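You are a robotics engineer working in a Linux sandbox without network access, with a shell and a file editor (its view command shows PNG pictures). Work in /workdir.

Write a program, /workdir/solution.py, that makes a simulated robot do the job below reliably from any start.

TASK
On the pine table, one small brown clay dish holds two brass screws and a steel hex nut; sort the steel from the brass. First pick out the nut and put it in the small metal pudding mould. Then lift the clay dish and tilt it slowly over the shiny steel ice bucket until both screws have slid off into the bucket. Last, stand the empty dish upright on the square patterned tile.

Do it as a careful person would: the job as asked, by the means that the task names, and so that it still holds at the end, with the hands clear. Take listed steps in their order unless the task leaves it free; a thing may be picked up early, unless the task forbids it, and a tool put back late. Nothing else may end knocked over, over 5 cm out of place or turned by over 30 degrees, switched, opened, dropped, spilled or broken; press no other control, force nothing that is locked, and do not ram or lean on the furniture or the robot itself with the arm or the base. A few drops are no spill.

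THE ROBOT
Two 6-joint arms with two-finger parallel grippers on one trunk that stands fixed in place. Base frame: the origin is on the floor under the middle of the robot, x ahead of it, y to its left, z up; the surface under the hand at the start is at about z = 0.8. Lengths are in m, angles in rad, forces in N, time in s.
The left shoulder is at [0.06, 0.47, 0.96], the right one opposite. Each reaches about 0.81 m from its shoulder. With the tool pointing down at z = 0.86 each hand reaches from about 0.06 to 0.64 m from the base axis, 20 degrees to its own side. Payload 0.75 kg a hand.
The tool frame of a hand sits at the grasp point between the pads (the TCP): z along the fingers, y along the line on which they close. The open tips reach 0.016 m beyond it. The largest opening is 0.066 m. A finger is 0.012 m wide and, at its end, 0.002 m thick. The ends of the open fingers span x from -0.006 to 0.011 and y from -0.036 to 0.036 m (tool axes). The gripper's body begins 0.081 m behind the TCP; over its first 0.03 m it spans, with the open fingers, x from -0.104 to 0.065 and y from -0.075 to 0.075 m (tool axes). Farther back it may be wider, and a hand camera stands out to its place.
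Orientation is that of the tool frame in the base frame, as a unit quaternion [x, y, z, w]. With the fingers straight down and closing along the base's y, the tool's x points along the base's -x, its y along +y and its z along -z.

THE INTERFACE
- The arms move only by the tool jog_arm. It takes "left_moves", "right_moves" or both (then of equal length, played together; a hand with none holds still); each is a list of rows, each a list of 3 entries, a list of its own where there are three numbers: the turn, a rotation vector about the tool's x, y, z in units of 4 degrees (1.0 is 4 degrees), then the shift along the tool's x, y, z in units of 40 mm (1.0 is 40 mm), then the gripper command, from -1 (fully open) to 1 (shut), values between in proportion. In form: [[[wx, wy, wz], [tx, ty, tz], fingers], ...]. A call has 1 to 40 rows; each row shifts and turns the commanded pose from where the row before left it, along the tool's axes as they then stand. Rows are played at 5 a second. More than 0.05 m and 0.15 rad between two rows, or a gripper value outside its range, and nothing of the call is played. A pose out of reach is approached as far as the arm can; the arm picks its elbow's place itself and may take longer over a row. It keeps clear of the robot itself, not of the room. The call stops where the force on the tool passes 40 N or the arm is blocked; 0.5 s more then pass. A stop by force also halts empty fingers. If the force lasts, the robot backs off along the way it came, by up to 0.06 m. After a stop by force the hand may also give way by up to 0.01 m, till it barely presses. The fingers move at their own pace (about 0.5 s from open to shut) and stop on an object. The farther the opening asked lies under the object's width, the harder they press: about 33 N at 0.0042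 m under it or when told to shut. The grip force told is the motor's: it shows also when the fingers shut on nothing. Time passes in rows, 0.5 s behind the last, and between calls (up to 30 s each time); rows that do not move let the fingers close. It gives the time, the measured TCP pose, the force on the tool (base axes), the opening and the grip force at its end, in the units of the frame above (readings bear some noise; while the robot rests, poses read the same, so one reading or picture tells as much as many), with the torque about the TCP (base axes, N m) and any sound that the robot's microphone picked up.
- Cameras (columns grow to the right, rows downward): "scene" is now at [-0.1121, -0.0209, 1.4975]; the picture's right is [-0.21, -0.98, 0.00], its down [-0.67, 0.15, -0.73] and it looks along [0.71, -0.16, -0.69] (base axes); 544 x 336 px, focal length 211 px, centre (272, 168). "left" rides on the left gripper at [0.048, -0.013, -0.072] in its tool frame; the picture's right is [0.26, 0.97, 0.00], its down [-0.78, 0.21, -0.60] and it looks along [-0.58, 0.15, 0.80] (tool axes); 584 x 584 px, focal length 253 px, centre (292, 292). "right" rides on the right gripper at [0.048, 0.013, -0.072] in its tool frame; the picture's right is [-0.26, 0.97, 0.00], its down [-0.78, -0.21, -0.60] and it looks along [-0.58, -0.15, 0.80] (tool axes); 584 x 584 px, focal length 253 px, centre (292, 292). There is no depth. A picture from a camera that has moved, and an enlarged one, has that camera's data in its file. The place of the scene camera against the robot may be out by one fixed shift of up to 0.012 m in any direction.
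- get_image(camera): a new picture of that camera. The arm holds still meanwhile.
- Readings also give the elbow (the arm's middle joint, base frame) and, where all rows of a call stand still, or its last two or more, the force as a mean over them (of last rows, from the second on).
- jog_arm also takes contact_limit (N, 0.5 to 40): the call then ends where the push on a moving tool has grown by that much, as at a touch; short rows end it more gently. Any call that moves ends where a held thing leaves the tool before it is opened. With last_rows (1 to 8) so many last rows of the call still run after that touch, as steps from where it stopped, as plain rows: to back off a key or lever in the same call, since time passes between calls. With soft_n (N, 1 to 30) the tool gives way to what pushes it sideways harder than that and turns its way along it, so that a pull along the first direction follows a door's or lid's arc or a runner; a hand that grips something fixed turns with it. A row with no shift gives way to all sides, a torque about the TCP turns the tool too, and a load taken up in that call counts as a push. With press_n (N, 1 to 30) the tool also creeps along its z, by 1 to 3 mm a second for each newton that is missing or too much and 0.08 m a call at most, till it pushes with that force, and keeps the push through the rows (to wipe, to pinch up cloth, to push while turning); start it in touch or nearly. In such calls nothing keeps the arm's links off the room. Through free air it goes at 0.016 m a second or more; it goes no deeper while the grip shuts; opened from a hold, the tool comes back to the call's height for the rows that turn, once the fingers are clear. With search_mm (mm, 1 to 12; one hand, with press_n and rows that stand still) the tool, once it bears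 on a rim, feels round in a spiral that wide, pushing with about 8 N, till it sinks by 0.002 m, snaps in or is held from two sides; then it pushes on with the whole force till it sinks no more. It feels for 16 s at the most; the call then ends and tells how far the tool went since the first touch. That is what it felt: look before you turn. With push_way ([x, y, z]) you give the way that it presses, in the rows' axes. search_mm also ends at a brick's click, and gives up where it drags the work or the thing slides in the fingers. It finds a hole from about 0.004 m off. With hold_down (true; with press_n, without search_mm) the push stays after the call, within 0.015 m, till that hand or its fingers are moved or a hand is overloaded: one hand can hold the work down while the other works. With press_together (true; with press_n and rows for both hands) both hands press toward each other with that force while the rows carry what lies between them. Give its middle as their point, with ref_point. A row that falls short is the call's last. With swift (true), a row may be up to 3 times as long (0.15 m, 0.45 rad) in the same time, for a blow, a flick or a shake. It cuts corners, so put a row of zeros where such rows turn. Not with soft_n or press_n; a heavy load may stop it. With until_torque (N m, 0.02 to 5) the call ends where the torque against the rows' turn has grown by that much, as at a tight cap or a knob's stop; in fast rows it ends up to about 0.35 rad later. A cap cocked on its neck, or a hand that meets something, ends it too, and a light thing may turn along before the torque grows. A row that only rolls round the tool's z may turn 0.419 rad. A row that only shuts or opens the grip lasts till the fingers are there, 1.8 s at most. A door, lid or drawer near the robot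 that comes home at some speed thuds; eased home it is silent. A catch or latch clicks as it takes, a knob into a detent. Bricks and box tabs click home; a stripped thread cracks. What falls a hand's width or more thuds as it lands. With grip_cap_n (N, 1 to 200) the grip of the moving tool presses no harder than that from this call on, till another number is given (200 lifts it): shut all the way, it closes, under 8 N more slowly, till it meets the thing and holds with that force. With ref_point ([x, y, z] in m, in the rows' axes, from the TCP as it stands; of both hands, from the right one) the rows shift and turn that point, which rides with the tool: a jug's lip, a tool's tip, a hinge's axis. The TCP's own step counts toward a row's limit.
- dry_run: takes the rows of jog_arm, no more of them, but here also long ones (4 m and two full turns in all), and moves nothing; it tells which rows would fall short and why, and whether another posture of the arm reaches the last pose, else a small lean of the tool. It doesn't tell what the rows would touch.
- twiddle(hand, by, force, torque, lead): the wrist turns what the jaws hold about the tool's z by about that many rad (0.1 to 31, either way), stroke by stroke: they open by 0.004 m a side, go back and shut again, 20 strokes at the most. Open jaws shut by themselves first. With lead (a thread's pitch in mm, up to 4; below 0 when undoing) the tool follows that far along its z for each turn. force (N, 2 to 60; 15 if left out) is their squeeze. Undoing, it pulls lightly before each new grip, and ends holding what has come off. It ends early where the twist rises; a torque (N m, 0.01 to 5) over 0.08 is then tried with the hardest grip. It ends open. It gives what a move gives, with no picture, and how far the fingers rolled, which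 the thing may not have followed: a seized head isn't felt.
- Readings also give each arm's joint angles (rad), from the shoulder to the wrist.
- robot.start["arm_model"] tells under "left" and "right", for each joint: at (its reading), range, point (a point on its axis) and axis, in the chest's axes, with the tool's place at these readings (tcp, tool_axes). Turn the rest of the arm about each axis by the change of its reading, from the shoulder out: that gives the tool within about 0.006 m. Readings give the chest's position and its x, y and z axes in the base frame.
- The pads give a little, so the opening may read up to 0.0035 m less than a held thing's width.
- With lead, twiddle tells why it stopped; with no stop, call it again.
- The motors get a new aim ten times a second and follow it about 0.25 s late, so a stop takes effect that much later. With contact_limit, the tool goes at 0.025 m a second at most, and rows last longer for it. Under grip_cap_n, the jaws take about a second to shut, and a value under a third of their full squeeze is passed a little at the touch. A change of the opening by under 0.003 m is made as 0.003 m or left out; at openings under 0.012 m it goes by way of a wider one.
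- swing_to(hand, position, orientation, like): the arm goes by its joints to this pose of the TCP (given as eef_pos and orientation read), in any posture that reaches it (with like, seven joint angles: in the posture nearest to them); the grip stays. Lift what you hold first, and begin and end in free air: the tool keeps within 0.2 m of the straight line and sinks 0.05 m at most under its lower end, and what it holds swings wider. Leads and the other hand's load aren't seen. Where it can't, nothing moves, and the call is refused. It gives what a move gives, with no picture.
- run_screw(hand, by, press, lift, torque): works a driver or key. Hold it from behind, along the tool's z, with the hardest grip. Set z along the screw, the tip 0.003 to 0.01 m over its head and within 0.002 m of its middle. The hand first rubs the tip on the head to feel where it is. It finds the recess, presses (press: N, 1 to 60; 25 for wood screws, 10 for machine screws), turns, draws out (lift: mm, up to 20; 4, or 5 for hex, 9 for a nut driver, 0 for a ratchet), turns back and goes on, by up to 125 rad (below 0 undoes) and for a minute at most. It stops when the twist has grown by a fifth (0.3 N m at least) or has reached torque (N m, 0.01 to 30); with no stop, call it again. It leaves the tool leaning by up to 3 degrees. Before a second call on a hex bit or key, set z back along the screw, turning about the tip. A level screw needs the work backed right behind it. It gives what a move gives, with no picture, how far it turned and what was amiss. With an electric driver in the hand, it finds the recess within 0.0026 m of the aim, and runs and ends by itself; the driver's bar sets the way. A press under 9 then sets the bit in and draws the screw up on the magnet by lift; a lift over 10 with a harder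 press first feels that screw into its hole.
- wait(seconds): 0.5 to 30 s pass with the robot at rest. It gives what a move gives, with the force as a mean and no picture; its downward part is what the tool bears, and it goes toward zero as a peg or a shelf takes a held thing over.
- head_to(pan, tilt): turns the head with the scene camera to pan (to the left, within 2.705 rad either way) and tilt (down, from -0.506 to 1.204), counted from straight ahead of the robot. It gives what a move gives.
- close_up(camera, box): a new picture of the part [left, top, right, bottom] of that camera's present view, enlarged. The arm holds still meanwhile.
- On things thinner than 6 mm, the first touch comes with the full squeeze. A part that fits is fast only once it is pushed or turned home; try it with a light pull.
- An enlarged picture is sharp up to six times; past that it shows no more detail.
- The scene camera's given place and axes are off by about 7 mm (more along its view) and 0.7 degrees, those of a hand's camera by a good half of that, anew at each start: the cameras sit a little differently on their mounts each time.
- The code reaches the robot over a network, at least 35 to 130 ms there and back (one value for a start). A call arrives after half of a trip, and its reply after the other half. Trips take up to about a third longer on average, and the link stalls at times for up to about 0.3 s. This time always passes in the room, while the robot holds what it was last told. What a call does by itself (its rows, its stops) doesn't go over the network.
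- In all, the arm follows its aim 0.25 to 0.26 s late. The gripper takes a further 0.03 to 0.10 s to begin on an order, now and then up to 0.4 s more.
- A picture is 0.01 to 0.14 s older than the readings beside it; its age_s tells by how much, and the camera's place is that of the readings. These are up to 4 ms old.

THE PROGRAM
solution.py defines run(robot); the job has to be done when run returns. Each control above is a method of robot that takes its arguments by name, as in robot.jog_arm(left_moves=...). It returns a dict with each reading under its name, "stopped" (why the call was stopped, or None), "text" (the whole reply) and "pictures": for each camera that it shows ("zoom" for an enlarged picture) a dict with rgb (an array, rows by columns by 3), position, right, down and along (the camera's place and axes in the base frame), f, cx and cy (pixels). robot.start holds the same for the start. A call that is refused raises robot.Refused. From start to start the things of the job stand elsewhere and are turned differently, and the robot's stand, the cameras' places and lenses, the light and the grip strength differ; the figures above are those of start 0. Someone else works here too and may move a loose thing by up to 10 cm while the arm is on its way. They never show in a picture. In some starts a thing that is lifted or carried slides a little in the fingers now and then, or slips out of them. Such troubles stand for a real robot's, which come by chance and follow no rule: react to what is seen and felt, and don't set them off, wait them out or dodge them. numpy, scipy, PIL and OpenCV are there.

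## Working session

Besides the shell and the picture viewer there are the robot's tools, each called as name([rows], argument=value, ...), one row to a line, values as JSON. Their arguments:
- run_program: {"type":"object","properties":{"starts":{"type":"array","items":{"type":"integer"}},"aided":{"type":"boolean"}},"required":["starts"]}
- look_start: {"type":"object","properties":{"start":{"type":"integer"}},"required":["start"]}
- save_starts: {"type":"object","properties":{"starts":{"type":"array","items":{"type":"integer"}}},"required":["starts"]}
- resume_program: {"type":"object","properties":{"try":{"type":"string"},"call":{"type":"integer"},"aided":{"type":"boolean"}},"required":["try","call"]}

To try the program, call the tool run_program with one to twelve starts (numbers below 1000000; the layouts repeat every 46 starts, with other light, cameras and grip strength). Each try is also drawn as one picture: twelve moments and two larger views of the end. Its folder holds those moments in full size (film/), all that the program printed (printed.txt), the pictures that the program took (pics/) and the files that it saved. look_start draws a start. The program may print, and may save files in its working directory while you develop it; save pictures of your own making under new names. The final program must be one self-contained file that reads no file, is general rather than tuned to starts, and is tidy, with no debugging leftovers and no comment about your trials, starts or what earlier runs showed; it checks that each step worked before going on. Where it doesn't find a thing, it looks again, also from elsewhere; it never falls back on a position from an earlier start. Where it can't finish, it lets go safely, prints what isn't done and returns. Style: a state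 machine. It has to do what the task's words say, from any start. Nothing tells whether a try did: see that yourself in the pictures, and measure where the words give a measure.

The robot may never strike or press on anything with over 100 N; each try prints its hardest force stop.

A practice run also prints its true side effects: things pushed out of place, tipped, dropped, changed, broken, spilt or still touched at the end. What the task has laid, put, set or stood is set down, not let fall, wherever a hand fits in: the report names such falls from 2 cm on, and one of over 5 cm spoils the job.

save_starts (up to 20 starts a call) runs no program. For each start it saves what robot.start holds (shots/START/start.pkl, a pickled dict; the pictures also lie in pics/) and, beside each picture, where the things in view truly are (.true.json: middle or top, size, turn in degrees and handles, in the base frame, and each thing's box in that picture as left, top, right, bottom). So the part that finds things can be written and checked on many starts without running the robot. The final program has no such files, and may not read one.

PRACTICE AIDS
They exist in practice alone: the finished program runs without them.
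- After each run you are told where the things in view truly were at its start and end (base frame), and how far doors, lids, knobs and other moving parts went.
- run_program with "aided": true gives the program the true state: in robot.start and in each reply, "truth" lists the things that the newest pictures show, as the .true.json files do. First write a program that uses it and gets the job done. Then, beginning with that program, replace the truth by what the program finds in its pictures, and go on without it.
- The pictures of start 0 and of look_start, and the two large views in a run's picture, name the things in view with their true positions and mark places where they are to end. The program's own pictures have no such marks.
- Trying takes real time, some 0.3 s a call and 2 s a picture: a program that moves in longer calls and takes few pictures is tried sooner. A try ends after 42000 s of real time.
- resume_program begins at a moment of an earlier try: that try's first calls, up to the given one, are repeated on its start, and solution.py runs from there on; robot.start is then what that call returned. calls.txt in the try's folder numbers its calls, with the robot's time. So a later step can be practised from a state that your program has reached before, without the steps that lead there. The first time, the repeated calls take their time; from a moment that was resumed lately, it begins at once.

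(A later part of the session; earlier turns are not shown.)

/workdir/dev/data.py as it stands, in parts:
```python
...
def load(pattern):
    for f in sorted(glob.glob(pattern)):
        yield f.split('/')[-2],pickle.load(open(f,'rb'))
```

```bash
cd /workdir && cat src/20_kin.py src/30_arm.py
```

```text
# ---------------------------------------------------------------- geometry and kinematics

SHOULDER = {"left": np.array([0.06, 0.47, 0.96]), "right": np.array([0.06, -0.47, 0.96])}
UPPER_ARM, UPPER_BEND, FOREARM = np.hypot(0.3, 0.0595), np.arctan2(0.0595, 0.3), 0.3
WRIST_TO_TCP = np.array([0.0, 0.0, 0.1998])
TCP_TO_TIP = np.array([0.003, 0.0, 0.016])  # a hand's "tip" is the point midway between its finger ends
WRIST_TO_TIP = WRIST_TO_TCP + TCP_TO_TIP
FULL_GAP = 0.066


def turn(vector):
    """Rotation matrices for rotation vectors (any leading shape)."""
    vector = np.asarray(vector, float)
    return Rotation.from_rotvec(vector.reshape(-1, 3)).as_matrix().reshape(vector.shape[:-1] + (3, 3))


def turn_of(matrix):
    return Rotation.from_matrix(matrix).as_rotvec()


def swing(first, second):
    """The shortest rotations that take the first unit vectors into the second."""
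    axis = np.cross(first, second)
    sine = np.maximum(length(axis), 1e-12)
    return turn(axis * (np.arctan2(sine, (first * second).sum(-1)) / sine)[..., None])


def about(axis, angle):
    """Rotation matrices about coordinate axis 0, 1 or 2."""
    angle = np.asarray(angle, float)
    matrix = np.zeros(angle.shape + (3, 3))
    i, j = (axis + 1) % 3, (axis + 2) % 3
    matrix[..., axis, axis] = 1
    matrix[..., i, i] = matrix[..., j, j] = np.cos(angle)
    matrix[..., j, i] = np.sin(angle)
    matrix[..., i, j] = -matrix[..., j, i]
    return matrix


def apply(matrix, vector):
    return (matrix @ np.asarray(vector, float)[..., None])[..., 0]


def inverse(matrix):
    return np.swapaxes(matrix, -1, -2)


def length(vector):
    return np.linalg.norm(vector, axis=-1)


def level(vector):
    """The length of a vector's level part."""
    return length(vector[..., :2])


def heading(angle):
    angle = np.asarray(angle, float)
    return np.stack([np.cos(angle), np.sin(angle), np.zeros_like(angle)], -1)


def bearing(vector):
    return np.arctan2(vector[..., 1], vector[..., 0])


def at_height(point, z):
    return np.array([point[0], point[1], z])


def ring(radius, z, count=48):
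    return radius * heading(np.arange(count) * 2 * np.pi / count) + z * UP


def combinations(*axes):
    """All combinations of the given values, one flat array per axis."""
    return [grid.ravel() for grid in np.meshgrid(*axes, indexing="ij")]


def degrees(first, last, step):
    return np.radians(np.arange(first, last + step / 2, step))


def elbow_of(side, q):
    return SHOULDER[side] + apply(about(2, q[..., 0]) @ about(1, q[..., 1]), [0.0595, 0.0, 0.3])


def forward(side, q):
    """Tip position and tool axes for the joint angles q."""
    forearm = about(2, q[..., 0]) @ about(1, q[..., 1] + q[..., 2])
    axes = forearm @ about(2, q[..., 3]) @ about(1, q[..., 4]) @ about(2, q[..., 5])
    return elbow_of(side, q) + FOREARM * forearm[..., 2] + apply(axes, WRIST_TO_TIP), axes


def joints_for(side, tip, axes):
    """Joint angles (elbow up, wrist unflipped) and the distance from the shoulder to the wrist."""
    wrist = tip - apply(axes, WRIST_TO_TIP) - SHOULDER[side]
    stretch = length(wrist)
    cosine = np.clip((stretch ** 2 - UPPER_ARM ** 2 - FOREARM ** 2) / (2 * UPPER_ARM * FOREARM), -1, 1)
    bend = np.arccos(cosine)
    lean = np.arctan2(length(wrist[..., :2]), wrist[..., 2])
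    lean = lean - np.arctan2(FOREARM * np.sin(bend), UPPER_ARM + FOREARM * cosine)
    waist = bearing(wrist)
    rest = inverse(about(2, waist) @ about(1, lean + bend)) @ axes
    q = [waist, lean - UPPER_BEND, bend + UPPER_BEND, np.arctan2(rest[..., 1, 2], rest[..., 0, 2]),
         np.arccos(np.clip(rest[..., 2, 2], -1, 1)), np.arctan2(rest[..., 2, 1], -rest[..., 2, 0])]
    return np.stack(q, -1), stretch


def blend(start, end, step, angle):
    """Poses on the straight way from one pose to another, the first left out."""
    rotation = turn_of(end[1] @ start[1].T)
    count = int(max(1, np.ceil(length(end[0] - start[0]) / step), np.ceil(length(rotation) / angle)))
    return [(start[0] + (end[0] - start[0]) * t, turn(rotation * t) @ start[1])
            for t in np.arange(1, count + 1) / count]


def lifted(pose, height):
    return pose[0] + height * UP, pose[1]


# ---------------------------------------------------------------- moving an arm

class Setback(Exception):
    """A step did not work out."""


class Link:
    """The robot's controls, with the newest readings kept at hand."""

    def __init__(self, robot):
        self.robot, self.reading = robot, robot.start

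    def call(self, control, **arguments):
        try:
            reply = getattr(self.robot, control)(**arguments)
        except self.robot.Refused as refusal:
            raise Setback(f"{control} was refused: {refusal}") from refusal
        if "left_eef_pos" in reply:
            self.reading = reply
        return reply


class Arm:
    """One arm, with what has been learned about its errors.

    Friction holds the joints back, so every aim is led by a learned amount.  The hand truly leans
    otherwise than it reads (lean), and it finds things a little off the scene camera's places (offset).
    """

    def __init__(self, link, side):
        self.link, self.side = link, side
        self.lean, self.offset, self.camera_error = np.eye(3), None, None
        self.load, self.hold = None, None
        self.grip, self.aim = -1.0, self.read_pose
        self.way, self.learned = np.zeros(6), {1: np.zeros(6), -1: np.zeros(6)}

    @property
    def q(self):
        mirror = -1 if self.side == "left" else 1
        angles = np.array(self.link.reading[self.side + "_joint angles"])
        return angles[[0, 1, 3, 4, 5, 6]] * [mirror, 1, 1, mirror, 1, mirror]

    @property
    def read_pose(self):
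        axes = Rotation.from_quat(self.link.reading[self.side + "_orientation"]).as_matrix()
        return np.array(self.link.reading[self.side + "_eef_pos"]) + axes @ TCP_TO_TIP, axes

    @property
    def pose(self):
        tip, axes = self.read_pose
        return tip, self.lean.T @ axes

    @property
    def gap(self):
        return self.link.reading[self.side + "_finger_gap"]

    @property
    def dish_hold(self):
        return self.hold if self.load == "dish" else None

    def joints(self, pose):
        return joints_for(self.side, pose[0], self.lean @ pose[1])

    def pose_at(self, q):
        tip, axes = forward(self.side, q)
        return tip, self.lean.T @ axes

    def lead(self, q):
        rising = np.array([0.002, 0.006, 0.004, 0.003, 0.004, 0.002]) + self.learned[1]
        falling = self.learned[-1] - [0.003, 0.017 + 0.026 * max(q[1], 0), 0.008, 0.003, 0.004, 0.002]
        return np.where(self.way > 0, rising, np.where(self.way < 0, falling, 0.0))

    def rows_to(self, pose):
        """The rows of jog_arm that take the aim to this pose."""
        rows = []
        for tip, axes in blend(self.aim, pose, 0.045, 0.14):
            shift = self.aim[1].T @ (tip - self.aim[0] - (axes - self.aim[1]) @ TCP_TO_TIP)
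            rows.append([(turn_of(self.aim[1].T @ axes) / np.radians(4)).tolist(), (shift / 0.04).tolist(), self.grip])
            self.aim = tip, axes
        return rows

    def play(self, rows, rests=1):
        """Plays the rows and rests a moment; False where the robot stopped them."""
        rows = rows + [[[0.0] * 3, [0.0] * 3, self.grip]] * rests
        for first in range(0, len(rows), 40):
            stopped = self.link.call("jog_arm", **{self.side + "_moves": rows[first:first + 40]})["stopped"]
            if stopped:
                self.aim, self.way = self.read_pose, np.zeros(6)
            if self.load and self.gap < HELD_GAPS[self.load][0]:
                raise Setback(f"the {self.load} slipped from the fingers")
            if stopped:
                return False
        return True

    def drive(self, goals, learn=True):
        """Takes the joints through these angles, one row each."""
        expected, driven, rows = self.q, np.zeros(6, bool), []
        held = joints_for(self.side, *self.aim)[0]
        for goal in goals:
            step = goal - expected
            moving = (np.abs(step) > 0.002) | (step * self.way > 0.0003)
            self.way = np.where(moving, np.sign(step), self.way)
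            expected = np.where(moving, goal, expected)
            driven |= moving
            rows += self.rows_to(forward(self.side, np.where(driven, expected + self.lead(expected), held)))
        if not self.play(rows):
            return False
        if learn:
            miss = np.clip(expected - self.q, -0.012, 0.012) * driven
            for way in (1, -1):
                self.learned[way] = np.clip(self.learned[way] + miss * np.where(self.way == way, 0.7, 0.3), -0.02, 0.02)
        return True

    def follow(self, path, learn=True):
        """Drives along a path.  Friction alone can trip the force stop, so a stop is tried again."""
        for _ in range(4):
            if self.drive(path, learn):
                return
            path = path[np.argmin(length(path - self.q)):]
            path = np.vstack([self.q + (path[0] - self.q) * np.array([[0.33], [0.67]]), path])
        raise Setback(f"the {self.side} arm is blocked")

    def glide(self, pose, step=0.008, learn=True):
        """Goes straight to a pose near by."""
        self.follow(np.array([self.joints(stage)[0] for stage in blend(self.pose, pose, step, 0.06)]), learn)

    def settle(self, pose, within):
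        """Trims the tip's place in free air, sparing the shoulder, whose friction is by far the greatest."""
        for _ in range(4):
            miss = pose[0] - self.pose[0]
            if length(miss * [1, 1, 0.5]) < within:
                return
            q = self.q
            tip, axes = self.pose_at(q)
            tips, turned = self.pose_at(q + 1e-4 * np.eye(6))
            slopes = np.vstack([(tips - tip).T, 0.03 * turn_of(turned @ axes.T).T]) / 1e-4
            wanted = np.r_[miss, 0.03 * turn_of(pose[1] @ axes.T)]
            if length(miss) < 0.006:
                slopes[:, 1] = 0
            self.drive([q + np.linalg.solve(slopes.T @ slopes + 1e-4 * np.eye(6), slopes.T @ wanted)])

    def touch_down(self, pose):
        """Sinks through the pose in short steps till the ground stops the hand, then stops pressing."""
        for depth in np.arange(-0.007, 0.024, 0.005):
            height = self.pose[0][2]
            self.follow(self.joints(lifted(pose, -depth))[0][None], learn=False)
            if depth > -0.005 and height - self.pose[0][2] < 0.002:
                break
        self.way = np.zeros(6)
        self.play(self.rows_to(forward(self.side, self.q - [0, 0.004, 0, 0, 0, 0])))

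    def set_gap(self, gap):
        self.grip = float(np.clip(1 - 2 * gap / FULL_GAP, -1, 1))
        self.play([], rests=4)
```

```bash
cd /workdir && cat src/40_vision.py
```

```text
# ---------------------------------------------------------------- seeing

LEAST_SCORE = {"dish": 0.6, "mould": 0.65, "bucket": 0.6, "tile": 0.45}


def ramp(value, low, high):
    return np.clip((value - low) / (high - low), 0, 1).astype(np.float32)


class View:
    """A picture with its camera, its colour measures and a mask of what the robot does not hide."""

    def __init__(self, picture):
        self.eye, self.focal = np.array(picture["position"], float), picture["f"]
        self.middle = np.array([picture["cx"], picture["cy"]]) - 0.5
        left, _, right = np.linalg.svd(np.array([picture["right"], picture["down"], picture["along"]]))
        self.axes = left @ right
        colours = np.moveaxis(cv2.GaussianBlur(picture["rgb"].astype(np.float32), (0, 0), 0.7), -1, 0)
        self.hue = (colours[1] - colours[2]) / np.maximum(colours[0] - colours[2], 45)  # from red (0) to yellow (1)
        red, green, blue = np.log(colours + 6)
        redness, self.yellow = red - green, green - blue
        wood = (redness > 0.05) & (redness < 0.4) & (self.yellow > 0.22) & (self.yellow < 0.65) & (green > 4.4)
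        typical = [np.median(image[wood]) for image in (redness, self.yellow, green)] if wood.any() else (0.26, 0.45, 5.1)
        wood_red, wood_yellow, wood_light = typical
        off_red = np.where(colours[0] > 245, np.maximum(redness - wood_red, 0), redness - wood_red)  # glare clips red
        self.wood = 1 - ramp(np.hypot(off_red, (self.yellow - wood_yellow) / 2), 0.08, 0.2)
        self.light = green - np.float32(wood_light)
        self.clay = ramp(redness - wood_red, 0.04, 0.24)
        self.grey = 1 - ramp(np.hypot(redness - 0.03, self.yellow - 0.02), 0.12, 0.36)
        self.white = self.grey * ramp(self.light, -0.45, -0.05)
        self.blue = ramp(blue - red, 0.0, 0.25)
        self.seen = np.ones(green.shape, np.float32)
        self.tip, self.lean = None, np.eye(3)

    def straighten(self, lean):
        """Turns a hand camera about the hand's tip, so that what seemed to lean like this stands upright."""
        self.eye, self.axes, self.lean = self.tip + (self.eye - self.tip) @ lean, self.axes @ lean, self.lean @ lean

    def project(self, points):
        local = (points - self.eye) @ self.axes.T
        return np.clip(self.middle + self.focal * local[..., :2] / np.maximum(local[..., 2:], 0.004), -4000, 4000)

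    def sample(self, image, pixels):
        """The image's values at these pixels, zero outside it."""
        flat = pixels.reshape(-1, 2).astype(np.float32)
        padded = np.pad(flat, ((0, -len(flat) % 1024), (0, 0))).reshape(-1, 1024, 2)
        return cv2.remap(image, padded, None, cv2.INTER_LINEAR).ravel()[:len(flat)].reshape(pixels.shape[:-1])

    def at(self, image, points):
        return self.sample(image, self.project(points))

    def crossing(self, points, z):
        """Where the lines of sight to these points cross a height."""
        return self.eye + (points - self.eye) * (z - self.eye[2]) / (points[..., 2:] - self.eye[2])

    def covers(self, place, radius, height, points):
        """Which of the points are in line with an upright cylinder."""
        crossings = [self.crossing(points, place[2] + z) for z in np.linspace(0, height, 8)]
        return level(np.array(crossings) - place).min(0) < radius

    def clear_of(self, things, points):
        """Which of the points none of these things hides or stands on."""
        return ~np.any([self.covers(place, SHAPES[kind].reach + 0.004, SHAPES[kind].height, points)
                        for kind, place in things.items()], 0)

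    def mean(self, image, pixels):
        """The mean over the visible pixels of each row, and the share of them that is visible."""
        weight = self.sample(self.seen, pixels)
        return (self.sample(image, pixels) * weight).sum(-1) / (weight.sum(-1) + 1e-3), weight.mean(-1)

    def hide_balls(self, centres, radii):
        for pixel, radius in zip(self.project(centres), self.focal * radii / length(centres - self.eye)):
            cv2.circle(self.seen, tuple(pixel.astype(int).tolist()), int(1.1 * radius), 0, -1)

    def hide(self, points):
        cv2.fillConvexPoly(self.seen, cv2.convexHull(self.project(points).astype(np.int32)), 0)


def outline(view, points):
    """Stations on the outline of a convex body: the two points that each lies between, its share, its normal."""
    pixels = view.project(points)
    first = cv2.convexHull(pixels.astype(np.float32), returnPoints=False).ravel()
    second = np.roll(first, -1)
    sides = pixels[second] - pixels[first]
    ends = np.r_[0, np.cumsum(np.minimum(length(sides), 300) + 1e-6)]
    along = np.linspace(0, ends[-1], int(np.clip(ends[-1] / 5, 24, 300)), endpoint=False)
    side = np.searchsorted(ends, along, "right") - 1
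    normals = sides[side] @ [[0, -1], [1, 0]] / (length(sides[side])[:, None] + 1e-9)
    return first[side], second[side], ((along - ends[side]) / np.diff(ends)[side])[:, None], normals


def find_edges(view, image, pixels, normals, span):
    """Where the image falls most steeply along each normal, whether it does, and whether that place is in view."""
    steps = np.arange(-span - 3, span + 3.01, 0.5)
    probes = pixels[:, None] + steps[:, None] * normals[:, None]
    values = view.sample(image, probes)
    visible = (view.sample(view.seen, probes) > 0.99) & np.isfinite(values)
    visible = cv2.erode(visible.astype(np.uint8), np.ones((1, 11), np.uint8)) > 0
    fall = (-2 * gaussian_filter1d(np.nan_to_num(values), 2.0, order=1) * visible)[:, 6:-6]
    steps = steps[6:-6]
    best = np.clip(np.argmax(fall * np.exp(-0.5 * (steps / span) ** 2), 1), 1, len(steps) - 2)
    before, peak, after = (fall[np.arange(len(best)), best + shift] for shift in (-1, 0, 1))
    found = (peak > 0.04) & (before > 0) & (after > 0) & (before + after < 2 * peak)
    offset = steps[best] + 0.25 * np.clip((before - after) / np.minimum(before - 2 * peak + after, -1e-9), -2, 2)
    return pixels + offset[:, None] * normals, found, visible[:, visible.shape[1] // 2]


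def fit_outlines(view, bodies, images, start, spread, spans):
    """Moves a model till the outlines of bodies(state) lie on edges of the images.

    Returns the state and the share of the first body's visible outline that then lies on an edge.
    """
    state, spread = np.array(start, float), np.array(spread)
    for span in spans:
        matches, visible = [], []
        for points, image in zip(bodies(state), images):
            first, second, share, normals = outline(view, points)
            pixels = view.project(points[first] * (1 - share) + points[second] * share)
            edges, found, in_view = find_edges(view, image, pixels, normals, span)
            matches.append((first[found], second[found], share[found], normals[found], edges[found]))
            visible.append(in_view.sum())

        def misses(trial):
            return np.concatenate([((view.project(points[i] * (1 - w) + points[j] * w) - edges) * normals).sum(1)
                                   for points, (i, j, w, normals, edges) in zip(bodies(trial), matches)])

        for _ in range(4):
            miss = misses(state)
            slopes = np.stack([(misses(state + 1e-3 * step) - miss) / 1e-3 for step in np.diag(spread)], 1)
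            weights = 0.25 / (1 + (miss / max(1.0, span / 3)) ** 2) ** 2
            state -= spread * np.linalg.solve(slopes.T @ (slopes * weights[:, None]) + np.eye(len(state)),
                                              slopes.T @ (weights * miss) + (state - start) / spread)
    tolerance = max(2.0, 0.0015 * view.focal / length(bodies(state)[0] - view.eye).mean())
    return state, (np.abs(misses(state)[:len(matches[0][0])]) < tolerance).sum() / max(visible[0], 16)


def likeness(view, body, image, places):
    """How well the body's silhouette, at each place, is filled and not exceeded by the image."""
    pixels = view.project(places[:, None] + body)
    directions = ring(1.0, 0.0, 16)[:, :2]
    border = np.take_along_axis(pixels, np.argmax(pixels @ directions.T, 1)[..., None], 1)
    centre = border.mean(1, keepdims=True)
    inside, inside_seen = view.mean(image, np.hstack([centre + (border - centre) * k for k in (0.3, 0.65, 0.88)]))
    outside, outside_seen = view.mean(image, np.hstack([centre + (border - centre) * k for k in (1.12, 1.25)]))
    return (inside - outside) * ramp(np.minimum(inside_seen, outside_seen), 0.1, 0.35)


def places_round(centre, radius, step, heights=(0.0,)):
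    offsets = np.stack(combinations(*[np.arange(-radius, radius + step / 2, step)] * 2, heights), -1)
    return centre + offsets[length(offsets[:, :2]) <= radius]


def silhouette(kind, count=48):
    """Points whose hull is what shows of a thing in its telling colour."""
    rings = {"dish": [(0.0512, 0.0), (0.0602, 0.0285), (0.0575, 0.033)], "mould": [(0.0375, 0.049)],
             "bucket": [(0.0625, 0.118)], "tile": [(0.046, 0.008)]}[kind]
    return np.vstack([ring(radius, z, count) for radius, z in rings])


def telling_image(view, kind):
    return {"dish": view.clay, "tile": np.maximum(view.white, view.blue)}.get(kind, view.grey)


def score(view, kind, places):
    """How much the picture looks as if a thing of this kind stood at each place (at best about 1)."""
    def around(image, radii):
        spots = np.vstack([ring(radius, SHAPES[kind].height, 12) for radius in radii])
        return view.mean(image, view.project(places[:, None] + spots))[0]

    value = likeness(view, silhouette(kind, 16), telling_image(view, kind), places)
    if kind == "tile":
        value *= ramp(around(view.blue, [0.011, 0.015]), 0.0, 0.3) * ramp(around(view.white, [0.028, 0.034]), 0.2, 0.6)
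    if kind == "mould":
        value *= 1 - ramp(around(view.blue, [0.011, 0.015]) - around(view.blue, [0.028, 0.034]), 0.25, 0.6)
    if kind == "bucket":
        value *= ramp(around(ramp(view.light, -0.4, -0.9), [0.015, 0.03, 0.04]), 0.0, 0.3)
    return value


def likeliest(view, kind, places):
    """The three places, well apart, at which a thing of this kind seems most likely to stand."""
    scores = score(view, kind, places)
    for _ in range(3):
        place = places[np.argmax(scores)]
        yield place
        scores[length(places - place) < 0.06] = -1


def locate(view, kind, places):
    """Where among these places a thing of this kind stands, or None."""
    scores = score(view, kind, places)
    if scores.max() < LEAST_SCORE[kind]:
        return None
    view.note = scores.max(), 0
    place = places[np.argmax(scores)]
    place = places[(scores > 0.9 * scores.max()) & (level(places - place) < 0.02)].mean(0)
    if kind in ("tile", "bucket"):
        return place
    body = silhouette(kind)
    state, share = fit_outlines(view, lambda s: [s + body], [telling_image(view, kind)], place, [0.01] * 3, (6, 4, 3))
    view.note = scores.max(), share
    middle = body[:, 2].mean() * UP
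    return view.crossing(state + middle, place[2] + middle[2]) - middle if share > 0.5 else None


def align(view, kind, expected, radius):
    """Fits the dish or the mould in a hand's view and straightens the view by it.  Returns its place, or None."""
    def fit(start, shapes, images, spans):
        return fit_outlines(view, lambda s: [s[:3] + shape @ turn(s[3:]).T for shape in shapes], images, start,
                            [0.02, 0.02, 0.01, 0.05, 0.05, 1e-5], spans)

    shape, image = silhouette(kind), telling_image(view, kind)
    places = places_round(expected, radius, radius / 10, (-0.008, 0, 0.008))
    likeliest = places[np.argmax(score(view, kind, places))]
    fits = [fit(np.r_[start, 0, 0, 0], [shape], [image], (*wide, 24, 16, 10, 6, 4, 3))
            for start, wide in ((expected, ()), (expected, (60, 40)), (likeliest, ()))]
    state, share = max(fits, key=lambda each: each[1])
    if kind == "dish":
        mouth = view.project(state[:3] + ring(0.051, SHAPES[kind].height) @ turn(state[3:]).T).astype(np.int32)
        inside = cv2.fillConvexPoly(np.full_like(image, np.nan), cv2.convexHull(mouth), 1) * -view.yellow
        state, share = fit(state, [shape, ring(0.046, DISH_FLOOR)], [image, inside], (10, 6, 4, 3))
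    view.note = [each[1] for each in fits] + [share]
    if share < 0.5:
        return None
    view.straighten(turn(state[3:]))
    return view.tip + (state[:3] - view.tip) @ turn(state[3:])


def finger_body(gap, sign, backs, pad=0.0):
    """Corners of a stretch of one finger, from the tip in tool axes."""
    back, front, outer = combinations(backs, [0, 1], [0, 1])
    x = np.where(front, 0.006 + 0.2 * back + pad, -0.004 - 0.34 * back - pad)
    y = gap / 2 + np.where(outer, 0.0015 + 0.44 * back + pad, 0.093 * back - pad)
    return np.stack([x, sign * y, pad - back], -1)


def camera_error(view, pose, gap):
    """By how much, in tool axes, the fingers show shifted in their own camera; None if they can't be made out."""
    tip, axes = pose
    dark = 1 - np.exp(view.light / 2)
    shifts = places_round(np.zeros(3), 0.014, 0.001)
    ends = [finger_body(gap, sign, [0, 0.02]) @ axes.T for sign in (-1, 1)]
    shift = shifts[np.argmax(sum(likeness(view, end, dark, tip + shifts @ axes.T) for end in ends))]
    view.seen[:] = 0
    for end in ends:
        centre = view.project(tip + axes @ shift + end[:4].mean(0))
        cv2.circle(view.seen, tuple(centre.astype(int).tolist()), int(0.28 * view.focal), 1, -1)
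    fingers = [finger_body(gap, sign, [0, 0.04]) for sign in (-1, 1)]
    shift, share = fit_outlines(view, lambda s: [tip + (finger + s) @ axes.T for finger in fingers], [dark] * 2,
                                shift, [0.005] * 3, (10, 6, 4, 3))
    view.note = share
    return shift if share > 0.6 else None


def level_grid(centre, radius, step=0.001):
    offsets = np.arange(-radius, radius + step / 2, step)
    return centre + np.stack([*np.meshgrid(offsets, offsets, indexing="ij"), np.zeros((len(offsets),) * 2)], -1)


def shrunk(mask, cells):
    return cv2.erode(mask.astype(np.uint8), np.ones((cells, cells), np.uint8)) > 0


def resemblance(view, earlier, kind, place):
    """How well what the dark arms and the dish leave in sight of a thing matches an earlier view (1 if nothing does)."""
    height, radius = SHAPES[kind].height, level(silhouette(kind)).max()
    cells = level_grid(place + height / 2 * UP, radius + height * 0.7)
    free, details = view.covers(place, radius, height, cells), []
    for each in (view, earlier):
        hiding = np.maximum(each.grey * (each.light < -0.3), each.clay * (kind != "dish"))
        free &= shrunk(shrunk(each.at(hiding, cells) > 0.5, 6) == 0, 20)
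        light = each.at(each.light, cells)
        details.append(cv2.GaussianBlur(light, (0, 0), 1.5) - cv2.GaussianBlur(light, (0, 0), 4))
    view.note = free.sum(), details, free
    return np.corrcoef(details[0][free], details[1][free])[0, 1] if free.sum() > 500 else 1.0


def hexagon(angle):
    return NUT_WIDTH / np.sqrt(3) * heading(angle + degrees(30, 330, 60))


def find_nut(view, ground, radius, depth_doubt=1e-5):
    """The nut, if it lies flat near this point of the ground; the ground's height is known within depth_doubt."""
    step = 0.0007
    places = level_grid(ground + NUT_HEIGHT * UP, radius + 0.014, step)
    flat = view.at(view.white * view.seen, places)
    x, y = np.meshgrid(*[np.arange(-20, 21) * step] * 2, indexing="ij")
    angles, scores = degrees(0, 55, 5), []
    for angle in angles:
        across = np.abs(np.stack([x, y, 0 * x], -1) @ heading(angle + degrees(0, 120, 60)).T).max(-1)
        face, rim, hole = (across < 0.008) & (across > 0.005), (across > 0.0092) & (across < 0.012), across < 0.003
        pattern = face / face.sum() - rim / rim.sum() - 0.5 * hole / hole.sum()
        scores.append(cv2.filter2D(flat, -1, pattern.astype(np.float32), borderType=cv2.BORDER_CONSTANT))
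    best = np.unravel_index(np.argmax(scores), np.shape(scores))
    view.note = np.max(scores),
    if np.max(scores) < 0.38:
        return None
    state, share = fit_outlines(view, lambda s: [s[:3] + hexagon(s[3])], [view.white],
                                np.r_[places[best[1:]], angles[best[0]]], [0.01, 0.01, depth_doubt, 0.2], (5, 4, 3))
    view.note = np.max(scores), share
    return Part("nut", state[:3] - NUT_HEIGHT * UP, state[3] + np.pi / 6)


def patches(cells, image, edge, core):
    """The points of each small patch, no mere line, in which the image passes one level and partly a higher one."""
    mask = cv2.morphologyEx((image > edge).astype(np.uint8), cv2.MORPH_OPEN, np.ones((3, 3), np.uint8))
    labels = cv2.connectedComponents(cv2.dilate(mask, np.ones((4, 4), np.uint8)))[1] * mask
    sizes, cores = (np.bincount(labels.ravel(), weights.ravel()) for weights in (mask, mask * (image > core)))
    return [cells[labels == label] for label in np.flatnonzero((sizes > 60) & (sizes < 480) & (cores > 0.1 * sizes))]


def loose_parts(view, cells, bare, least_brass):
    """The nuts and screws, however they lie, on those cells of a millimetre grid that should be bare table."""
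    bare = bare & shrunk(view.at(view.seen, cells) > 0.99, 7)
    steel = view.at(view.grey * (view.light > -0.6), cells)
    yellow = cv2.GaussianBlur(view.at(view.yellow, cells), (0, 0), 0.8)
    brass = cv2.morphologyEx(yellow, cv2.MORPH_TOPHAT, np.ones((13, 13), np.uint8))
    found = [("nut", points) for points in patches(cells, steel * bare, 0.5, 0.8)]
    found += [("screw", points) for points in patches(cells, brass * bare, 0.1, least_brass)]
    parts = []
    for kind, points in found:
        axes = np.linalg.svd(points[:, :2] - points[:, :2].mean(0), full_matrices=False)[2]
        long, short = np.ptp(points[:, :2] @ axes.T, axis=0)
        centre = points.mean(0)
        view.note = getattr(view, "note", []) + [(kind, len(points), round(long * 1e3), round(short * 1e3), centre[:2].round(3).tolist())]
        shaped = 0.006 < short < long < 0.03 if kind == "nut" else 0.017 < long < 0.075
        if shaped and bareness(view, centre[None], 0.035)[0] > 0.5:
            litter = np.vstack([points[:0], *[other for _, other in found if other is not points]])
            parts.append(Part(kind, centre - 0.003 * UP, bearing(axes[1]), litter=litter))
    return parts


def floor_in_sight(view, kind, place):
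    """A millimetre grid just over a vessel's floor, and which of its cells the camera sees through the mouth."""
    shape = SHAPES[kind]
    cells = level_grid(place + (shape.floor + 0.003) * UP, shape.hollow[1])
    through = level(view.crossing(cells, place[2] + shape.height) - place) < shape.hollow[1] - 0.001
    return cells, through & (level(cells - place) < shape.hollow[0] + 0.003) & (view.at(view.seen, cells) > 0.99)


def find_brass(view, dish):
    """Points, a millimetre apart, that brass covers in the dish."""
    cells, in_sight = floor_in_sight(view, "dish", dish)
    hue = view.at(view.hue, cells)
    clay = np.percentile(view.at(view.hue, dish + np.vstack([ring(0.047, 0.012), ring(0.05, 0.022)])), 88)
    view.note = clay, np.percentile(hue[in_sight], 98) if in_sight.any() else 0
    brass = in_sight & (hue > clay + 0.09) & (view.at(view.yellow, cells) > 0.45)
    labels = cv2.connectedComponents(cv2.dilate(brass.astype(np.uint8), np.ones((2, 2), np.uint8)))[1] * brass
    return cells[brass & (np.bincount(labels.ravel())[labels] >= 20)]


def holds_nut(view, mould):
    """Whether the mould's floor has a spot far darker than the rest, as a nut's hole and shadow make it."""
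    cells, in_sight = floor_in_sight(view, "mould", mould)
    light = view.at(view.light, cells[shrunk(in_sight, 7)])
    view.note = len(light), np.percentile(light, 70) - np.percentile(light, 2) if len(light) > 100 else 0
    return len(light) > 100 and np.percentile(light, 70) - np.percentile(light, 2) > 0.3


def stands_on_tile(view, first, things):
    """Whether the dish stands where the tile was last seen, with no more than the tile's corners showing."""
    cells = level_grid(things["dish"], 0.11)
    showing = (view.at(np.maximum(view.grey, view.blue), cells) > 0.5) & (level(cells - things["dish"]) > 0.08)
    showing &= shrunk(first.at(first.wood, cells) > 0.5, 7) & view.clear_of(without(things, "tile"), cells)
    view.note = showing.sum()
    return level(things["dish"] - things["tile"]) < 0.018 and showing.sum() < 100


def table_front(view, beyond):
    """How near the table's top reaches, going towards the robot from this distance."""
    x, y = np.meshgrid(np.arange(beyond, 0.1, -0.004), np.arange(-0.3, 0.3, 0.01), indexing="ij")
    light = view.at(view.light, np.stack([x, y, np.full_like(x, TABLE_Z)], -1))
    dark = np.median(light, 1) < np.median(light[:5]) - 0.2
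    return x[np.argmax(np.convolve(np.r_[dark, [True] * 3], np.ones(3), "valid") == 3) - 1, 0]


def bareness(view, spots, radius, vacated=None):
    """The share of plain table round each spot; the place that the dish has vacated since counts as table."""
    points = spots[:, None] + np.vstack([ring(radius * share, 0.0, 16) for share in (0.4, 0.7, 1.0)])
    wood = view.at(view.wood, points)
    return (wood if vacated is None else np.maximum(wood, ~view.clear_of({"dish": vacated}, points))).mean(1)


def hand_view(picture, pose, gap, error, lean):
    view = View(picture)
    view.tip, view.eye = pose[0], view.eye - pose[1] @ error
    for sign in (-1, 1):
        view.hide(pose[0] + finger_body(gap, sign, [0, 0.065], 0.0012) @ pose[1].T)
        view.hide(pose[0] + finger_body(gap, sign, [0.055, 0.08], 0.002) @ pose[1].T)
    view.straighten(lean)
    return view
```

```bash
cd /workdir && cat dev/debug.py dev/ld.py dev/ed.py lg.sh sh.py build.sh; ls runs | tail -30; ls
```

```text
# ================= debug hooks
import pickle as _pk, functools as _ft, traceback as _tb
np.set_printoptions(precision=3,suppress=True,linewidth=200)
SHOOT=False
_LOG=open('log.txt','w');_DATA=[];_J={}
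def P(*a): print(*a,file=_LOG,flush=True)
_SH={'small clay dish':'D','flan mould':'M','ice bucket':'B','tile coaster':'T','hex nut':'N','brass screw':'S'}
def _tr(r): return ' '.join('%s(%.3f,%.3f,%.3f t%d)'%(_SH[t['name']],*t['centre'],t['tilt']) for t in r.get('truth',[]) if t['name'] in _SH)
_call=Link.call
def _c(self,control,**kw):
    r=_call(self,control,**kw);self.n=getattr(self,'n',0)+1
    if r.get('stopped'): P('    STOP',self.n,r['stopped'][:110])
    h=[l for l in r['text'].split('\n') if l.startswith('heard')]
    if h: P('    ',self.n,h)
    if r.get('pictures'):
        j=_J['j'];self.last=r
        _DATA.append(dict(n=self.n,state=_J.get('s'),cam=kw.get('camera'),rd={k:v for k,v in self.reading.items() if k not in('pictures','truth')},r=r,things=dict(j.things),
            arms={a.side:dict(lean=a.lean,offset=a.offset,err=a.camera_error,load=a.load,hold=a.hold) for a in j.arms}))
    return r
Link.call=_c
def _wrap(cls,name,after=None,before=None):
    f=getattr(cls,name)
    @_ft.wraps(f)
    def g(self,*a,**k):
        if before: before(self,*a,**k)
        try: r=f(self,*a,**k)
        except Setback as e:
            if not getattr(e,'told',0): P('  !! SETBACK in',name,':',e);e.told=1
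            raise
        if after: after(self,r,*a,**k)
        return r
    setattr(cls,name,g)
def _enter(n):
    def b(j):
        _J['s']=n;P('%s #%d t=%.0f'%(n.upper(),getattr(j.link,'n',0),j.link.reading['clock']),j.arm.side if j.arm else '')
    return b
_deg=lambda R:np.degrees(turn_of(R)).round(1)
_mm=lambda v:(np.asarray(v)*1000).round(1)
def _plan(j,r): P('  plan',r.__name__,j.arm.side,'cost %.1f'%j.plan.cost,'tilt %.0f'%np.degrees(np.arccos(-j.plan.pose[1][2,2])),'stretch %.3f'%j.arm.joints(j.plan.pose)[1])
for n in ['survey','seek_nut','choose_pinch','pick_part','choose_way','hand_over','put_part','choose_dish_grip','pick_dish','pour_screws','stand_dish','recover','give_up']+[n for n in globals().get('_MORE',[])]:
    if hasattr(Job,n): _wrap(Job,n,before=_enter(n),after=_plan if n.startswith('choose') else None)
_wrap(Job,'find_things',lambda j,r:P('  seen',{k:v[:2].round(3).tolist() for k,v in j.things.items()},'\n  true',_tr(j.link.last)))
_wrap(Job,'sight',lambda j,r,kind,*a:P('  sight#%d'%j.link.n,kind,'off',_mm(j.arm.offset),'lean',_deg(j.arm.lean)[:2],np.round(r.note,2)))
_wrap(Job,'look_for',lambda j,r,kind,c,rad:P('  look#%d'%j.link.n,kind,None if r[1] is None else _mm(r[1]-c)[:2]) if rad>0.1 and (r[1] is None or length(r[1]-c)>0.004) else 0)
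def _fw(name,fmt):
    f=globals()[name]
    def g(*a,**k):
        r=f(*a,**k);t=fmt(r,*a,**k)
        if t: P('   ',name,t)
        return r
    globals()[name]=g
_fw('find_brass',lambda r,*a:'%d'%len(r) if len(r) and _J['j'].pours else None)
_fw('resemblance',lambda r,v,e,kind,p:'%s %.2f %d'%(kind,r,v.note[0]))
_fw('holds_nut',lambda r,v,m:'%s %d %.2f'%(r,*v.note))
_fw('stands_on_tile',lambda r,v,f,t:'%s %d %s'%(r,v.note,_mm(t['dish']-t['tile'])))
_fw('find_nut',lambda r,v,g,*a:'%s %s'%(None if r is None else (_mm(r.place-g),round(np.degrees(r.across))),np.round(v.note,2)))
_lp=loose_parts
def loose_parts(v,c,b,l):
    v.note=[];r=_lp(v,c,b,l)
    if v.note: P('    loose#%d'%_J['j'].link.n,v.note,'->',[(p.kind,p.place[:2].round(3).tolist()) for p in r])
    return r
_wrap(Job,'sight_load',lambda j,r:P('  load#%d'%j.link.n,'off',_mm(j.arm.offset),'was',_mm(_J['o']),_tr(j.link.last)),lambda j:_J.update(o=j.arm.offset))
def _pre(a,g):
    if g==0: a.link.call('get_image',camera=a.side);P('  pre#%d'%a.link.n,_tr(a.link.last))
def _post(a,r,g):
    if g==0: a.link.call('get_image',camera=a.side);P('  post#%d'%a.link.n,_tr(a.link.last))
if SHOOT: _wrap(Arm,'set_gap',_post,_pre)
_wrap(Job,'check_hold',lambda j,r:P('  hold#%d'%j.link.n,'poured',j.poured,_mm(j.arm.hold[0]),'up in tool',j.arm.hold[1][2].round(2),'gap',j.arm.gap,_tr(j.link.last)))
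_wrap(Arm,'set_gap',lambda a,r,g:P('  gap#%d %.3f -> %.4f'%(a.link.n,g,a.gap),a.link.reading[a.side+'_grasp_force'],'tip',a.pose[0].round(4)))
def _gl(a,r,pose,step=0.008,learn=True):
    if not learn: P('  glide#%d miss'%a.link.n,_mm(a.pose[0]-pose[0]),'F',a.link.reading[a.side+'_wrist_force'])
_wrap(Arm,'glide',_gl)
def run(robot):
    j=_J['j']=Job(robot)
    try: j.run()
    except Exception: P(_tb.format_exc());raise
    finally:
        P('END t=%.0f'%j.link.reading['clock'],j.nut_sorted,j.poured,j.dish_stood,j.setbacks)
        if j.setbacks: print(j.setbacks)
        _pk.dump(_DATA,open('log.pkl','wb'))
import sys,time,pickle;sys.path.insert(0,'/workdir/dev')
from lay import *
from data import *
for f in ['10_head','20_kin','30_arm','40_vision','50_plan']: exec(open(f'/workdir/src/{f}.py').read())
np.set_printoptions(precision=3,suppress=True,linewidth=200)
def true(r,k):
    t=[t for t in r['truth'] if t['name']==NAMES[k]]
    return at_height(t[0]['centre'],0.8) if t else None
def pic(r): return list(r['pictures'].values())[0]
def pose_of(rd,h):
    axes=Rotation.from_quat(rd[h+'_orientation']).as_matrix();return np.array(rd[h+'_eef_pos'])+axes@TCP_TO_TIP,axes
def run_data(run): return {d['n']:d for d in pickle.load(open(f'/workdir/runs/{run}/log.pkl','rb'))}
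def hview(d):
    h=d['cam'];a=d['arms'][h];return hand_view(pic(d['r']),pose_of(d['rd'],h),d['rd'][h+'_finger_gap'],a['err'],a['lean'])
def bgr(d): return np.ascontiguousarray(pic(d['r'])['rgb'][...,::-1])
def dots(im,v,pts,col=(0,255,0),r=1):
    for p in v.project(np.reshape(pts,(-1,3))): cv2.circle(im,tuple(p.round().astype(int).tolist()),r,col,-1)
def show(ims,cols,f='/workdir/v/a.png',scale=1):
    ims=[np.dstack([(np.clip(i,0,1)*255).astype(np.uint8)]*3) if i.ndim==2 else i for i in ims]
    ims=[cv2.resize(i,None,fx=scale,fy=scale,interpolation=cv2.INTER_AREA) for i in ims]
    h=max(i.shape[0] for i in ims);w=max(i.shape[1] for i in ims);M=np.zeros((-(-len(ims)//cols)*h,cols*w,3),np.uint8)
    for k,i in enumerate(ims): M[k//cols*h:k//cols*h+i.shape[0],k%cols*w:k%cols*w+i.shape[1]]=i
    cv2.imwrite(f,M)
def moves(run):
    last={}
    for n,d in run_data(run).items():
        for t in d['r'].get('truth',[]):
            if t['name'] in list(NAMES.values())[:4]:
                c=np.array(t['centre']);k=t['name']
                if k in last and level(c-last[k][1])>0.012 and not(k==NAMES['dish'] and (c[2]>0.83 or last[k][1][2]>0.83)):
                    print(run,k,'moved',((c-last[k][1])*1e3).round(),'between',last[k][0],n,d['state'],'t',d['rd']['clock'],'tips',[pose_of(x,h)[0].round(2) for x in (last[k][2],d['rd']) for h in SIDES if pose_of(x,h)[0][2]<1.1])
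                last[k]=n,c,d['rd']
def held_view(d):
    v=hview(d);h=d['cam'];a=d['arms'][h];hold=a['hold'];rp=pose_of(d['rd'],h)
    v.straighten(swing(UP,a['lean'].T@rp[1]@hold[1][2]));axes=v.lean.T@rp[1]
    return v,v.tip-axes@hold[1].T@hold[0]
class _L: pass
def arms_of(d):
    l=_L();l.reading=d['rd'];o=[]
    for h in SIDES:
        a=Arm(l,h);x=d['arms'][h];a.lean,a.offset,a.load,a.hold,a.camera_error=x['lean'],x['offset'],x['load'],x['hold'],x['err'];o.append(a)
    return o
def sview(d,show_load=False,pad=0.015):
    v=View(pic(d['r']));A=arms_of(d);off=[a.offset for a in A if a.offset is not None]
    for a in A:
        c,r=body_balls(a,a.q,a.gap,None if show_load else a.dish_hold);v.hide_balls(c-(a.offset if a.offset is not None else off[0] if off else 0),r+(0.03 if a.offset is None else pad))
    return v
def edit(f,*pairs):
    f='/workdir/'+f;s=open(f).read()
    for a,b in pairs:
        if isinstance(a,tuple):
            i=s.index(a[0]);j=s.index(a[1],i) if a[1] else len(s);s=s[:i]+b+s[j:]
        else:
            assert s.count(a)==1,(f,a,s.count(a))
            s=s.replace(a,b)
    open(f,'w').write(s)
#!/bin/sh
# lg.sh run from to : compact log
sed -n "${2:-1},${3:-400}p" /workdir/runs/$1/log.txt | grep -v '^  true\|^  seen' | sed -E 's/ [MBT]\([^)]*\)//g' | cut -c1-${W:-190}
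import sys,pickle,cv2,numpy as np,subprocess
run=sys.argv[1];cols=sys.argv[2];sc=sys.argv[3]
D={d['n']:d for d in pickle.load(open(f'runs/{run}/log.pkl','rb'))}
fs=[]
for n in sys.argv[4:]:
    p=list(D[int(n)]['r']['pictures'].values())[0];f=f'v/{n}.png';cv2.imwrite(f,p['rgb'][...,::-1]);fs.append(f)
subprocess.run(['python','mont.py','v/a.png',cols,sc]+fs)
#!/bin/sh
cd /workdir; cat src/*.py > solution.py; [ "$1" = final ] || cat dev/debug.py >> solution.py; cd /tmp && python -c "import sys;sys.path.insert(0,'/workdir');import solution" && wc -l /workdir/solution.py
015_start3
015_start30
015_start7
015_start8
016_start0
016_start13
016_start15
016_start23
016_start27
016_start30
016_start38
016_start7
017_start10
017_start21
017_start3
017_start33
017_start42
017_start5
018_start10
018_start12
018_start16
018_start17
018_start18
018_start19
018_start2
018_start21
018_start3
018_start5
018_start6
018_start9
a0.txt
a1.txt
build.sh
dev
e.py
lg.sh
log.txt
mont.py
pics
runs
sh.py
shots
solution.py
src
start0
t1.py
t10.py
t11.py
t12.py
t13.py
t14.py
t15.py
t16.py
t17.py
t18.py
t19.py
t2.py
t20.py
t21.py
t22.py
t23.py
t24.py
t25.py
t26.py
t27.py
t28.py
t29.py
t3.py
t30.py
t31.py
t32.py
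t4.py
t5.py
t6.py
t7.py
t8.py
t9.py
tab.py
tab2.py
v
```

```bash
cd /workdir && for s in 9 17 18 21 2 3 5 6 12 16 19; do echo == $s; grep -A9 '^PUT_PART' runs/018_start$s/log.txt | grep -v 'resemblance\|look#' | cut -c1-150 | head -9; done
```

```text
== 9
PUT_PART #46 t=53 left
  sight#52 mould off [-28.7  -5.6   1.7] lean [1.8 1. ] [0.91 0.91 0.91 0.91]
  sight#54 mould off [-29.5  -9.6  -0.2] lean [2.8 0.2] [1. 1. 1. 1.]
  glide#56 miss [-0.4 -0.6  3.3] F [5.2, -2.2, 11.5]
== 17
PUT_PART #33 t=36 left
  sight#39 mould off [18.8 13.6  2.3] lean [ 3.3 -0.1] [0.89 0.89 0.89 0.89]
  sight#41 mould off [14.7 10.9  0.8] lean [ 4.8 -1. ] [1. 1. 1. 1.]
  glide#44 miss [-0.  -0.6  0.2] F [2.6, -1.4, 6.8]
  gap#45 0.024 -> 0.0168 0.1 tip [0.395 0.156 0.809]
  sight#47 mould off [14.7 10.9 70.3] lean [ 5.2 -0.2] [0.25 0.99 0.99 0.99]
    holds_nut True 569 1.27
== 18
PUT_PART #28 t=30 left
  !! SETBACK in put_part : the bucket is not where it was
RECOVER #32 t=33 left
SURVEY #33 t=35 left
  seen {'dish': [0.506, 0.031], 'mould': [0.341, 0.124], 'bucket': [0.544, 0.199], 'tile': [0.365, -0.108]} 
  true N(0.481,0.582,0.973 t36) M(0.354,0.134,0.824 t0) D(0.520,0.041,0.817 t0) B(0.560,0.211,0.859 t0) S(0.512,0.064,0.810 t0) S(0.505,0.009,0.810 t0
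CHOOSE_WAY #39 t=39 left
--
PUT_PART #39 t=39 left
== 21
PUT_PART #27 t=29 left
  sight#33 mould off [ -8.4 -26.    4.2] lean [-0.8  0.7] [0.89 0.89 0.89 0.89]
  sight#36 mould off [ -7.5 -24.5   0.8] lean [-1.4  0.4] [1. 1. 1. 1.]
  glide#38 miss [ 1.4 -1.4  1.4] F [2.1, -2.9, 7.3]
  gap#39 0.026 -> 0.0191 0.0 tip [0.386 0.139 0.81 ]
  sight#41 mould off [ -7.5 -24.5  69.5] lean [-0.   0.1] [0.25 1.   1.   1.  ]
    holds_nut True 772 0.87
== 2
PUT_PART #28 t=28 right
  sight#34 mould off [  1.9 -14.5  -3.6] lean [1.2 7.6] [1. 1. 1. 1.]
  sight#36 mould off [ -0.6 -10.   -3.2] lean [0.4 7.2] [0.95 0.95 0.95 0.95]
  glide#39 miss [0.2 2.1 2.7] F [4.8, 6.2, 6.4]
  gap#40 0.024 -> 0.0220 0.1 tip [0.39  0.093 0.816]
  sight#42 mould off [ -2.8 -13.6  -3.5] lean [0.7 7.2] [1. 1. 1. 1.]
== 3
PUT_PART #28 t=28 left
  sight#34 mould off [-1.4  3.4  4.2] lean [2.2 0.3] [0.9 0.9 0.9 0.9]
  sight#36 mould off [-0.3  2.5  0.5] lean [2.7 0.6] [1. 1. 1. 1.]
  glide#38 miss [ 0.6 -0.8  1.1] F [3.1, -0.7, 5.9]
  gap#39 0.024 -> 0.0195 0.0 tip [0.352 0.351 0.81 ]
  sight#41 mould off [0.5 2.  1.4] lean [2.8 0.7] [1. 1. 1. 1.]
    holds_nut True 1696 0.70
SURVEY #41 t=49 left
  seen {'dish': [0.463, 0.057], 'mould': [0.352, 0.349], 'bucket': [0.5, 0.231], 'tile': [0.421, -0.202]} 
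== 5
PUT_PART #31 t=33 left
  sight#37 mould off [ 1.6 -3.7  4.3] lean [0.9 2. ] [0.87 0.87 0.87 0.87]
  sight#40 mould off [ 1.3 -2.3  2.6] lean [1.5 1.9] [0.77 0.77 0.77 0.77]
  glide#42 miss [ 0.9 -1.   1.2] F [1.5, -1.1, 5.7]
  gap#43 0.025 -> 0.0202 0.1 tip [0.341 0.227 0.811]
  sight#45 mould off [ 1.9 -3.5  3.1] lean [1.6 1.8] [0.78 0.78 0.78 0.78]
    holds_nut True 1815 0.52
== 6
PUT_PART #33 t=33 right
  sight#39 mould off [ 0.9 -1.1 -2. ] lean [2.7 5.6] [1. 1. 1. 1.]
  sight#44 mould off [-0.3  3.4 -2.6] lean [2.5 5.1] [0.93 0.93 0.93 0.93]
  glide#47 miss [1.4 2.2 2. ] F [12.1, 21.2, 11.1]
  gap#48 0.023 -> 0.0188 0.2 tip [0.352 0.116 0.817]
  sight#50 mould off [-2.7  1.6 -2.4] lean [2.9 5.5] [1. 1. 1. 1.]
    holds_nut True 1497 1.23
SURVEY #50 t=56 right
== 12
PUT_PART #30 t=34 left
  sight#36 mould off [-4.4  1.4  3.6] lean [-1.4  3.4] [0.88 0.88 0.88 0.88]
  sight#42 mould off [-5.5  3.  -0.3] lean [-0.9  2.3] [1. 1. 1. 1.]
  glide#45 miss [-1.   0.1  0.7] F [-5.1, 6.5, 5.3]
  gap#46 0.025 -> 0.0194 0.0 tip [0.367 0.211 0.813]
  sight#48 mould off [-6.8 -1.5  0.4] lean [-0.7  2.3] [1. 1. 1. 1.]
== 16
== 19
PUT_PART #26 t=28 left
  sight#32 mould off [ 16.  -12.   -5.3] lean [-2.9  3.5] [0.9 0.9 0.9 0.9]
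  sight#35 mould off [17.1 -9.8 -8.9] lean [-2.7  2.2] [1. 1. 1. 1.]
  glide#37 miss [ 2.5 -0.7  5. ] F [-0.2, 0.7, 13.1]
  gap#38 0.022 -> 0.0156 0.1 tip [0.43  0.247 0.808]
  sight#40 mould off [17.8 -8.  -8.4] lean [-2.6  2.4] [0.98 0.98 0.98 0.98]
    holds_nut True 1751 0.89
SURVEY #40 t=48 left
  seen {'dish': [0.503, 0.02], 'mould': [0.402, 0.256], 'bucket': [0.541, 0.194], 'tile': [0.405, -0.151]} 
```

```bash
cd /workdir && cat shots/0/pics/*scene*.true.json | python -c "
import json,sys
d=json.load(sys.stdin)
for t in (d if isinstance(d,list) else d.get('things',d)): print(t)
" | cut -c1-400; ls runs/018_start9 runs/018_start9/film; head -c 1500 runs/018_start9/calls.txt
```

```text
{'name': 'hex nut', 'centre': [0.531, -0.122, 0.81], 'size': [0.02, 0.017, 0.008], 'yaw': 93.0, 'tilt': 0, 'foot_top_z': [0.806, 0.814]}
{'name': 'flan mould', 'centre': [0.381, -0.036, 0.824], 'size': [0.076, 0.076, 0.049], 'yaw': 66.0, 'tilt': 0, 'foot_top_z': [0.8, 0.849], 'box': [237, 198, 258, 219]}
{'name': 'small clay dish', 'centre': [0.52, -0.122, 0.817], 'size': [0.12, 0.12, 0.033], 'yaw': 90.0, 'tilt': 0, 'foot_top_z': [0.8, 0.833], 'box': [249, 169, 278, 193]}
{'name': 'ice bucket', 'centre': [0.56, 0.048, 0.859], 'size': [0.152, 0.114, 0.118], 'yaw': 90.0, 'tilt': 0, 'foot_top_z': [0.8, 0.918], 'box': [202, 153, 240, 191]}
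{'name': 'brass screw', 'centre': [0.512, -0.099, 0.81], 'size': [0.04, 0.007, 0.008], 'yaw': 89.0, 'tilt': 0, 'foot_top_z': [0.806, 0.814]}
{'name': 'brass screw', 'centre': [0.519, -0.142, 0.81], 'size': [0.04, 0.007, 0.008], 'yaw': 96.0, 'tilt': 0, 'foot_top_z': [0.806, 0.814]}
{'name': 'tile coaster', 'centre': [0.537, -0.261, 0.804], 'size': [0.09, 0.09, 0.008], 'yaw': 41.0, 'tilt': 0, 'foot_top_z': [0.8, 0.808], 'box': [279, 167, 306, 187]}
runs/018_start9:
calls.txt
film
film.png
log.pkl
log.txt
pics
printed.txt
solution.py

runs/018_start9/film:
00_0s.png
01_20s.png
02_46s.png
03_96s.png
04_124s.png
05_158s.png
06_200s.png
07_253s.png
08_320s.png
09_443s.png
10_552s.png
11_669s.png
1 3.5 s jog_arm
2 3.6 s get_image
3 4.9 s jog_arm
4 5.0 s get_image
5 6.3 s head_to
6 6.5 s get_image
7 6.7 s close_up
8 7.1 s close_up
9 7.5 s close_up
10 7.7 s close_up
11 7.9 s close_up
12 8.2 s close_up
13 8.6 s close_up
14 11.1 s jog_arm
15 11.2 s get_image
16 14.1 s jog_arm
17 14.2 s get_image
18 17.9 s jog_arm
19 20.4 s jog_arm
20 20.5 s get_image
21 23.4 s jog_arm
22 23.6 s get_image
23 27.3 s jog_arm
24 28.4 s close_up
25 28.6 s close_up
26 28.7 s close_up
27 28.9 s close_up
28 29.0 s close_up
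29 31.2 s jog_arm
30 35.9 s jog_arm
31 36.0 s close_up
32 36.4 s close_up
33 36.6 s close_up
34 36.8 s close_up
35 37.1 s get_image
36 39.4 s jog_arm
37 40.9 s jog_arm
38 41.9 s jog_arm
39 43.0 s jog_arm
40 43.1 s get_image
41 44.8 s jog_arm
42 46.0 s jog_arm
43 47.1 s jog_arm
44 48.9 s jog_arm
45 50.6 s jog_arm
46 53.2 s jog_arm
47 56.8 s jog_arm
48 56.9 s close_up
49 57.1 s close_up
50 57.5 s close_up
51 57.7 s close_up
52 58.0 s get_image
53 61.2 s jog_arm
54 61.3 s get_image
55 63.5 s jog_arm
56 65.8 s jog_arm
57 72.0 s jog_arm
58 75.5 s jog_arm
59 75.6 s get_image
60 81.8 s jog_arm
61 82.0 s close_up
62 82.5 s close_up
63 82.9 s close_up
64 83.1 s close_up
65 83.2 s close_up
66 83.6 s close_up
67 83.9 s close_up
68 86.4 s jog_arm
69 86.5 s get_image
70 89.4 s jog_arm
71 89.5 s get_image
72 93.2 s jog_arm
73 95.7 s jog_arm
74 95.8 s get_image
75 98.7 s jog_arm
76 98.8 s get_image
77 102.6 s jog_arm
78 103.3 s close_up
79 103.5 s close_up
80 103.7 s close_up
81 111.1 s jog_a
```

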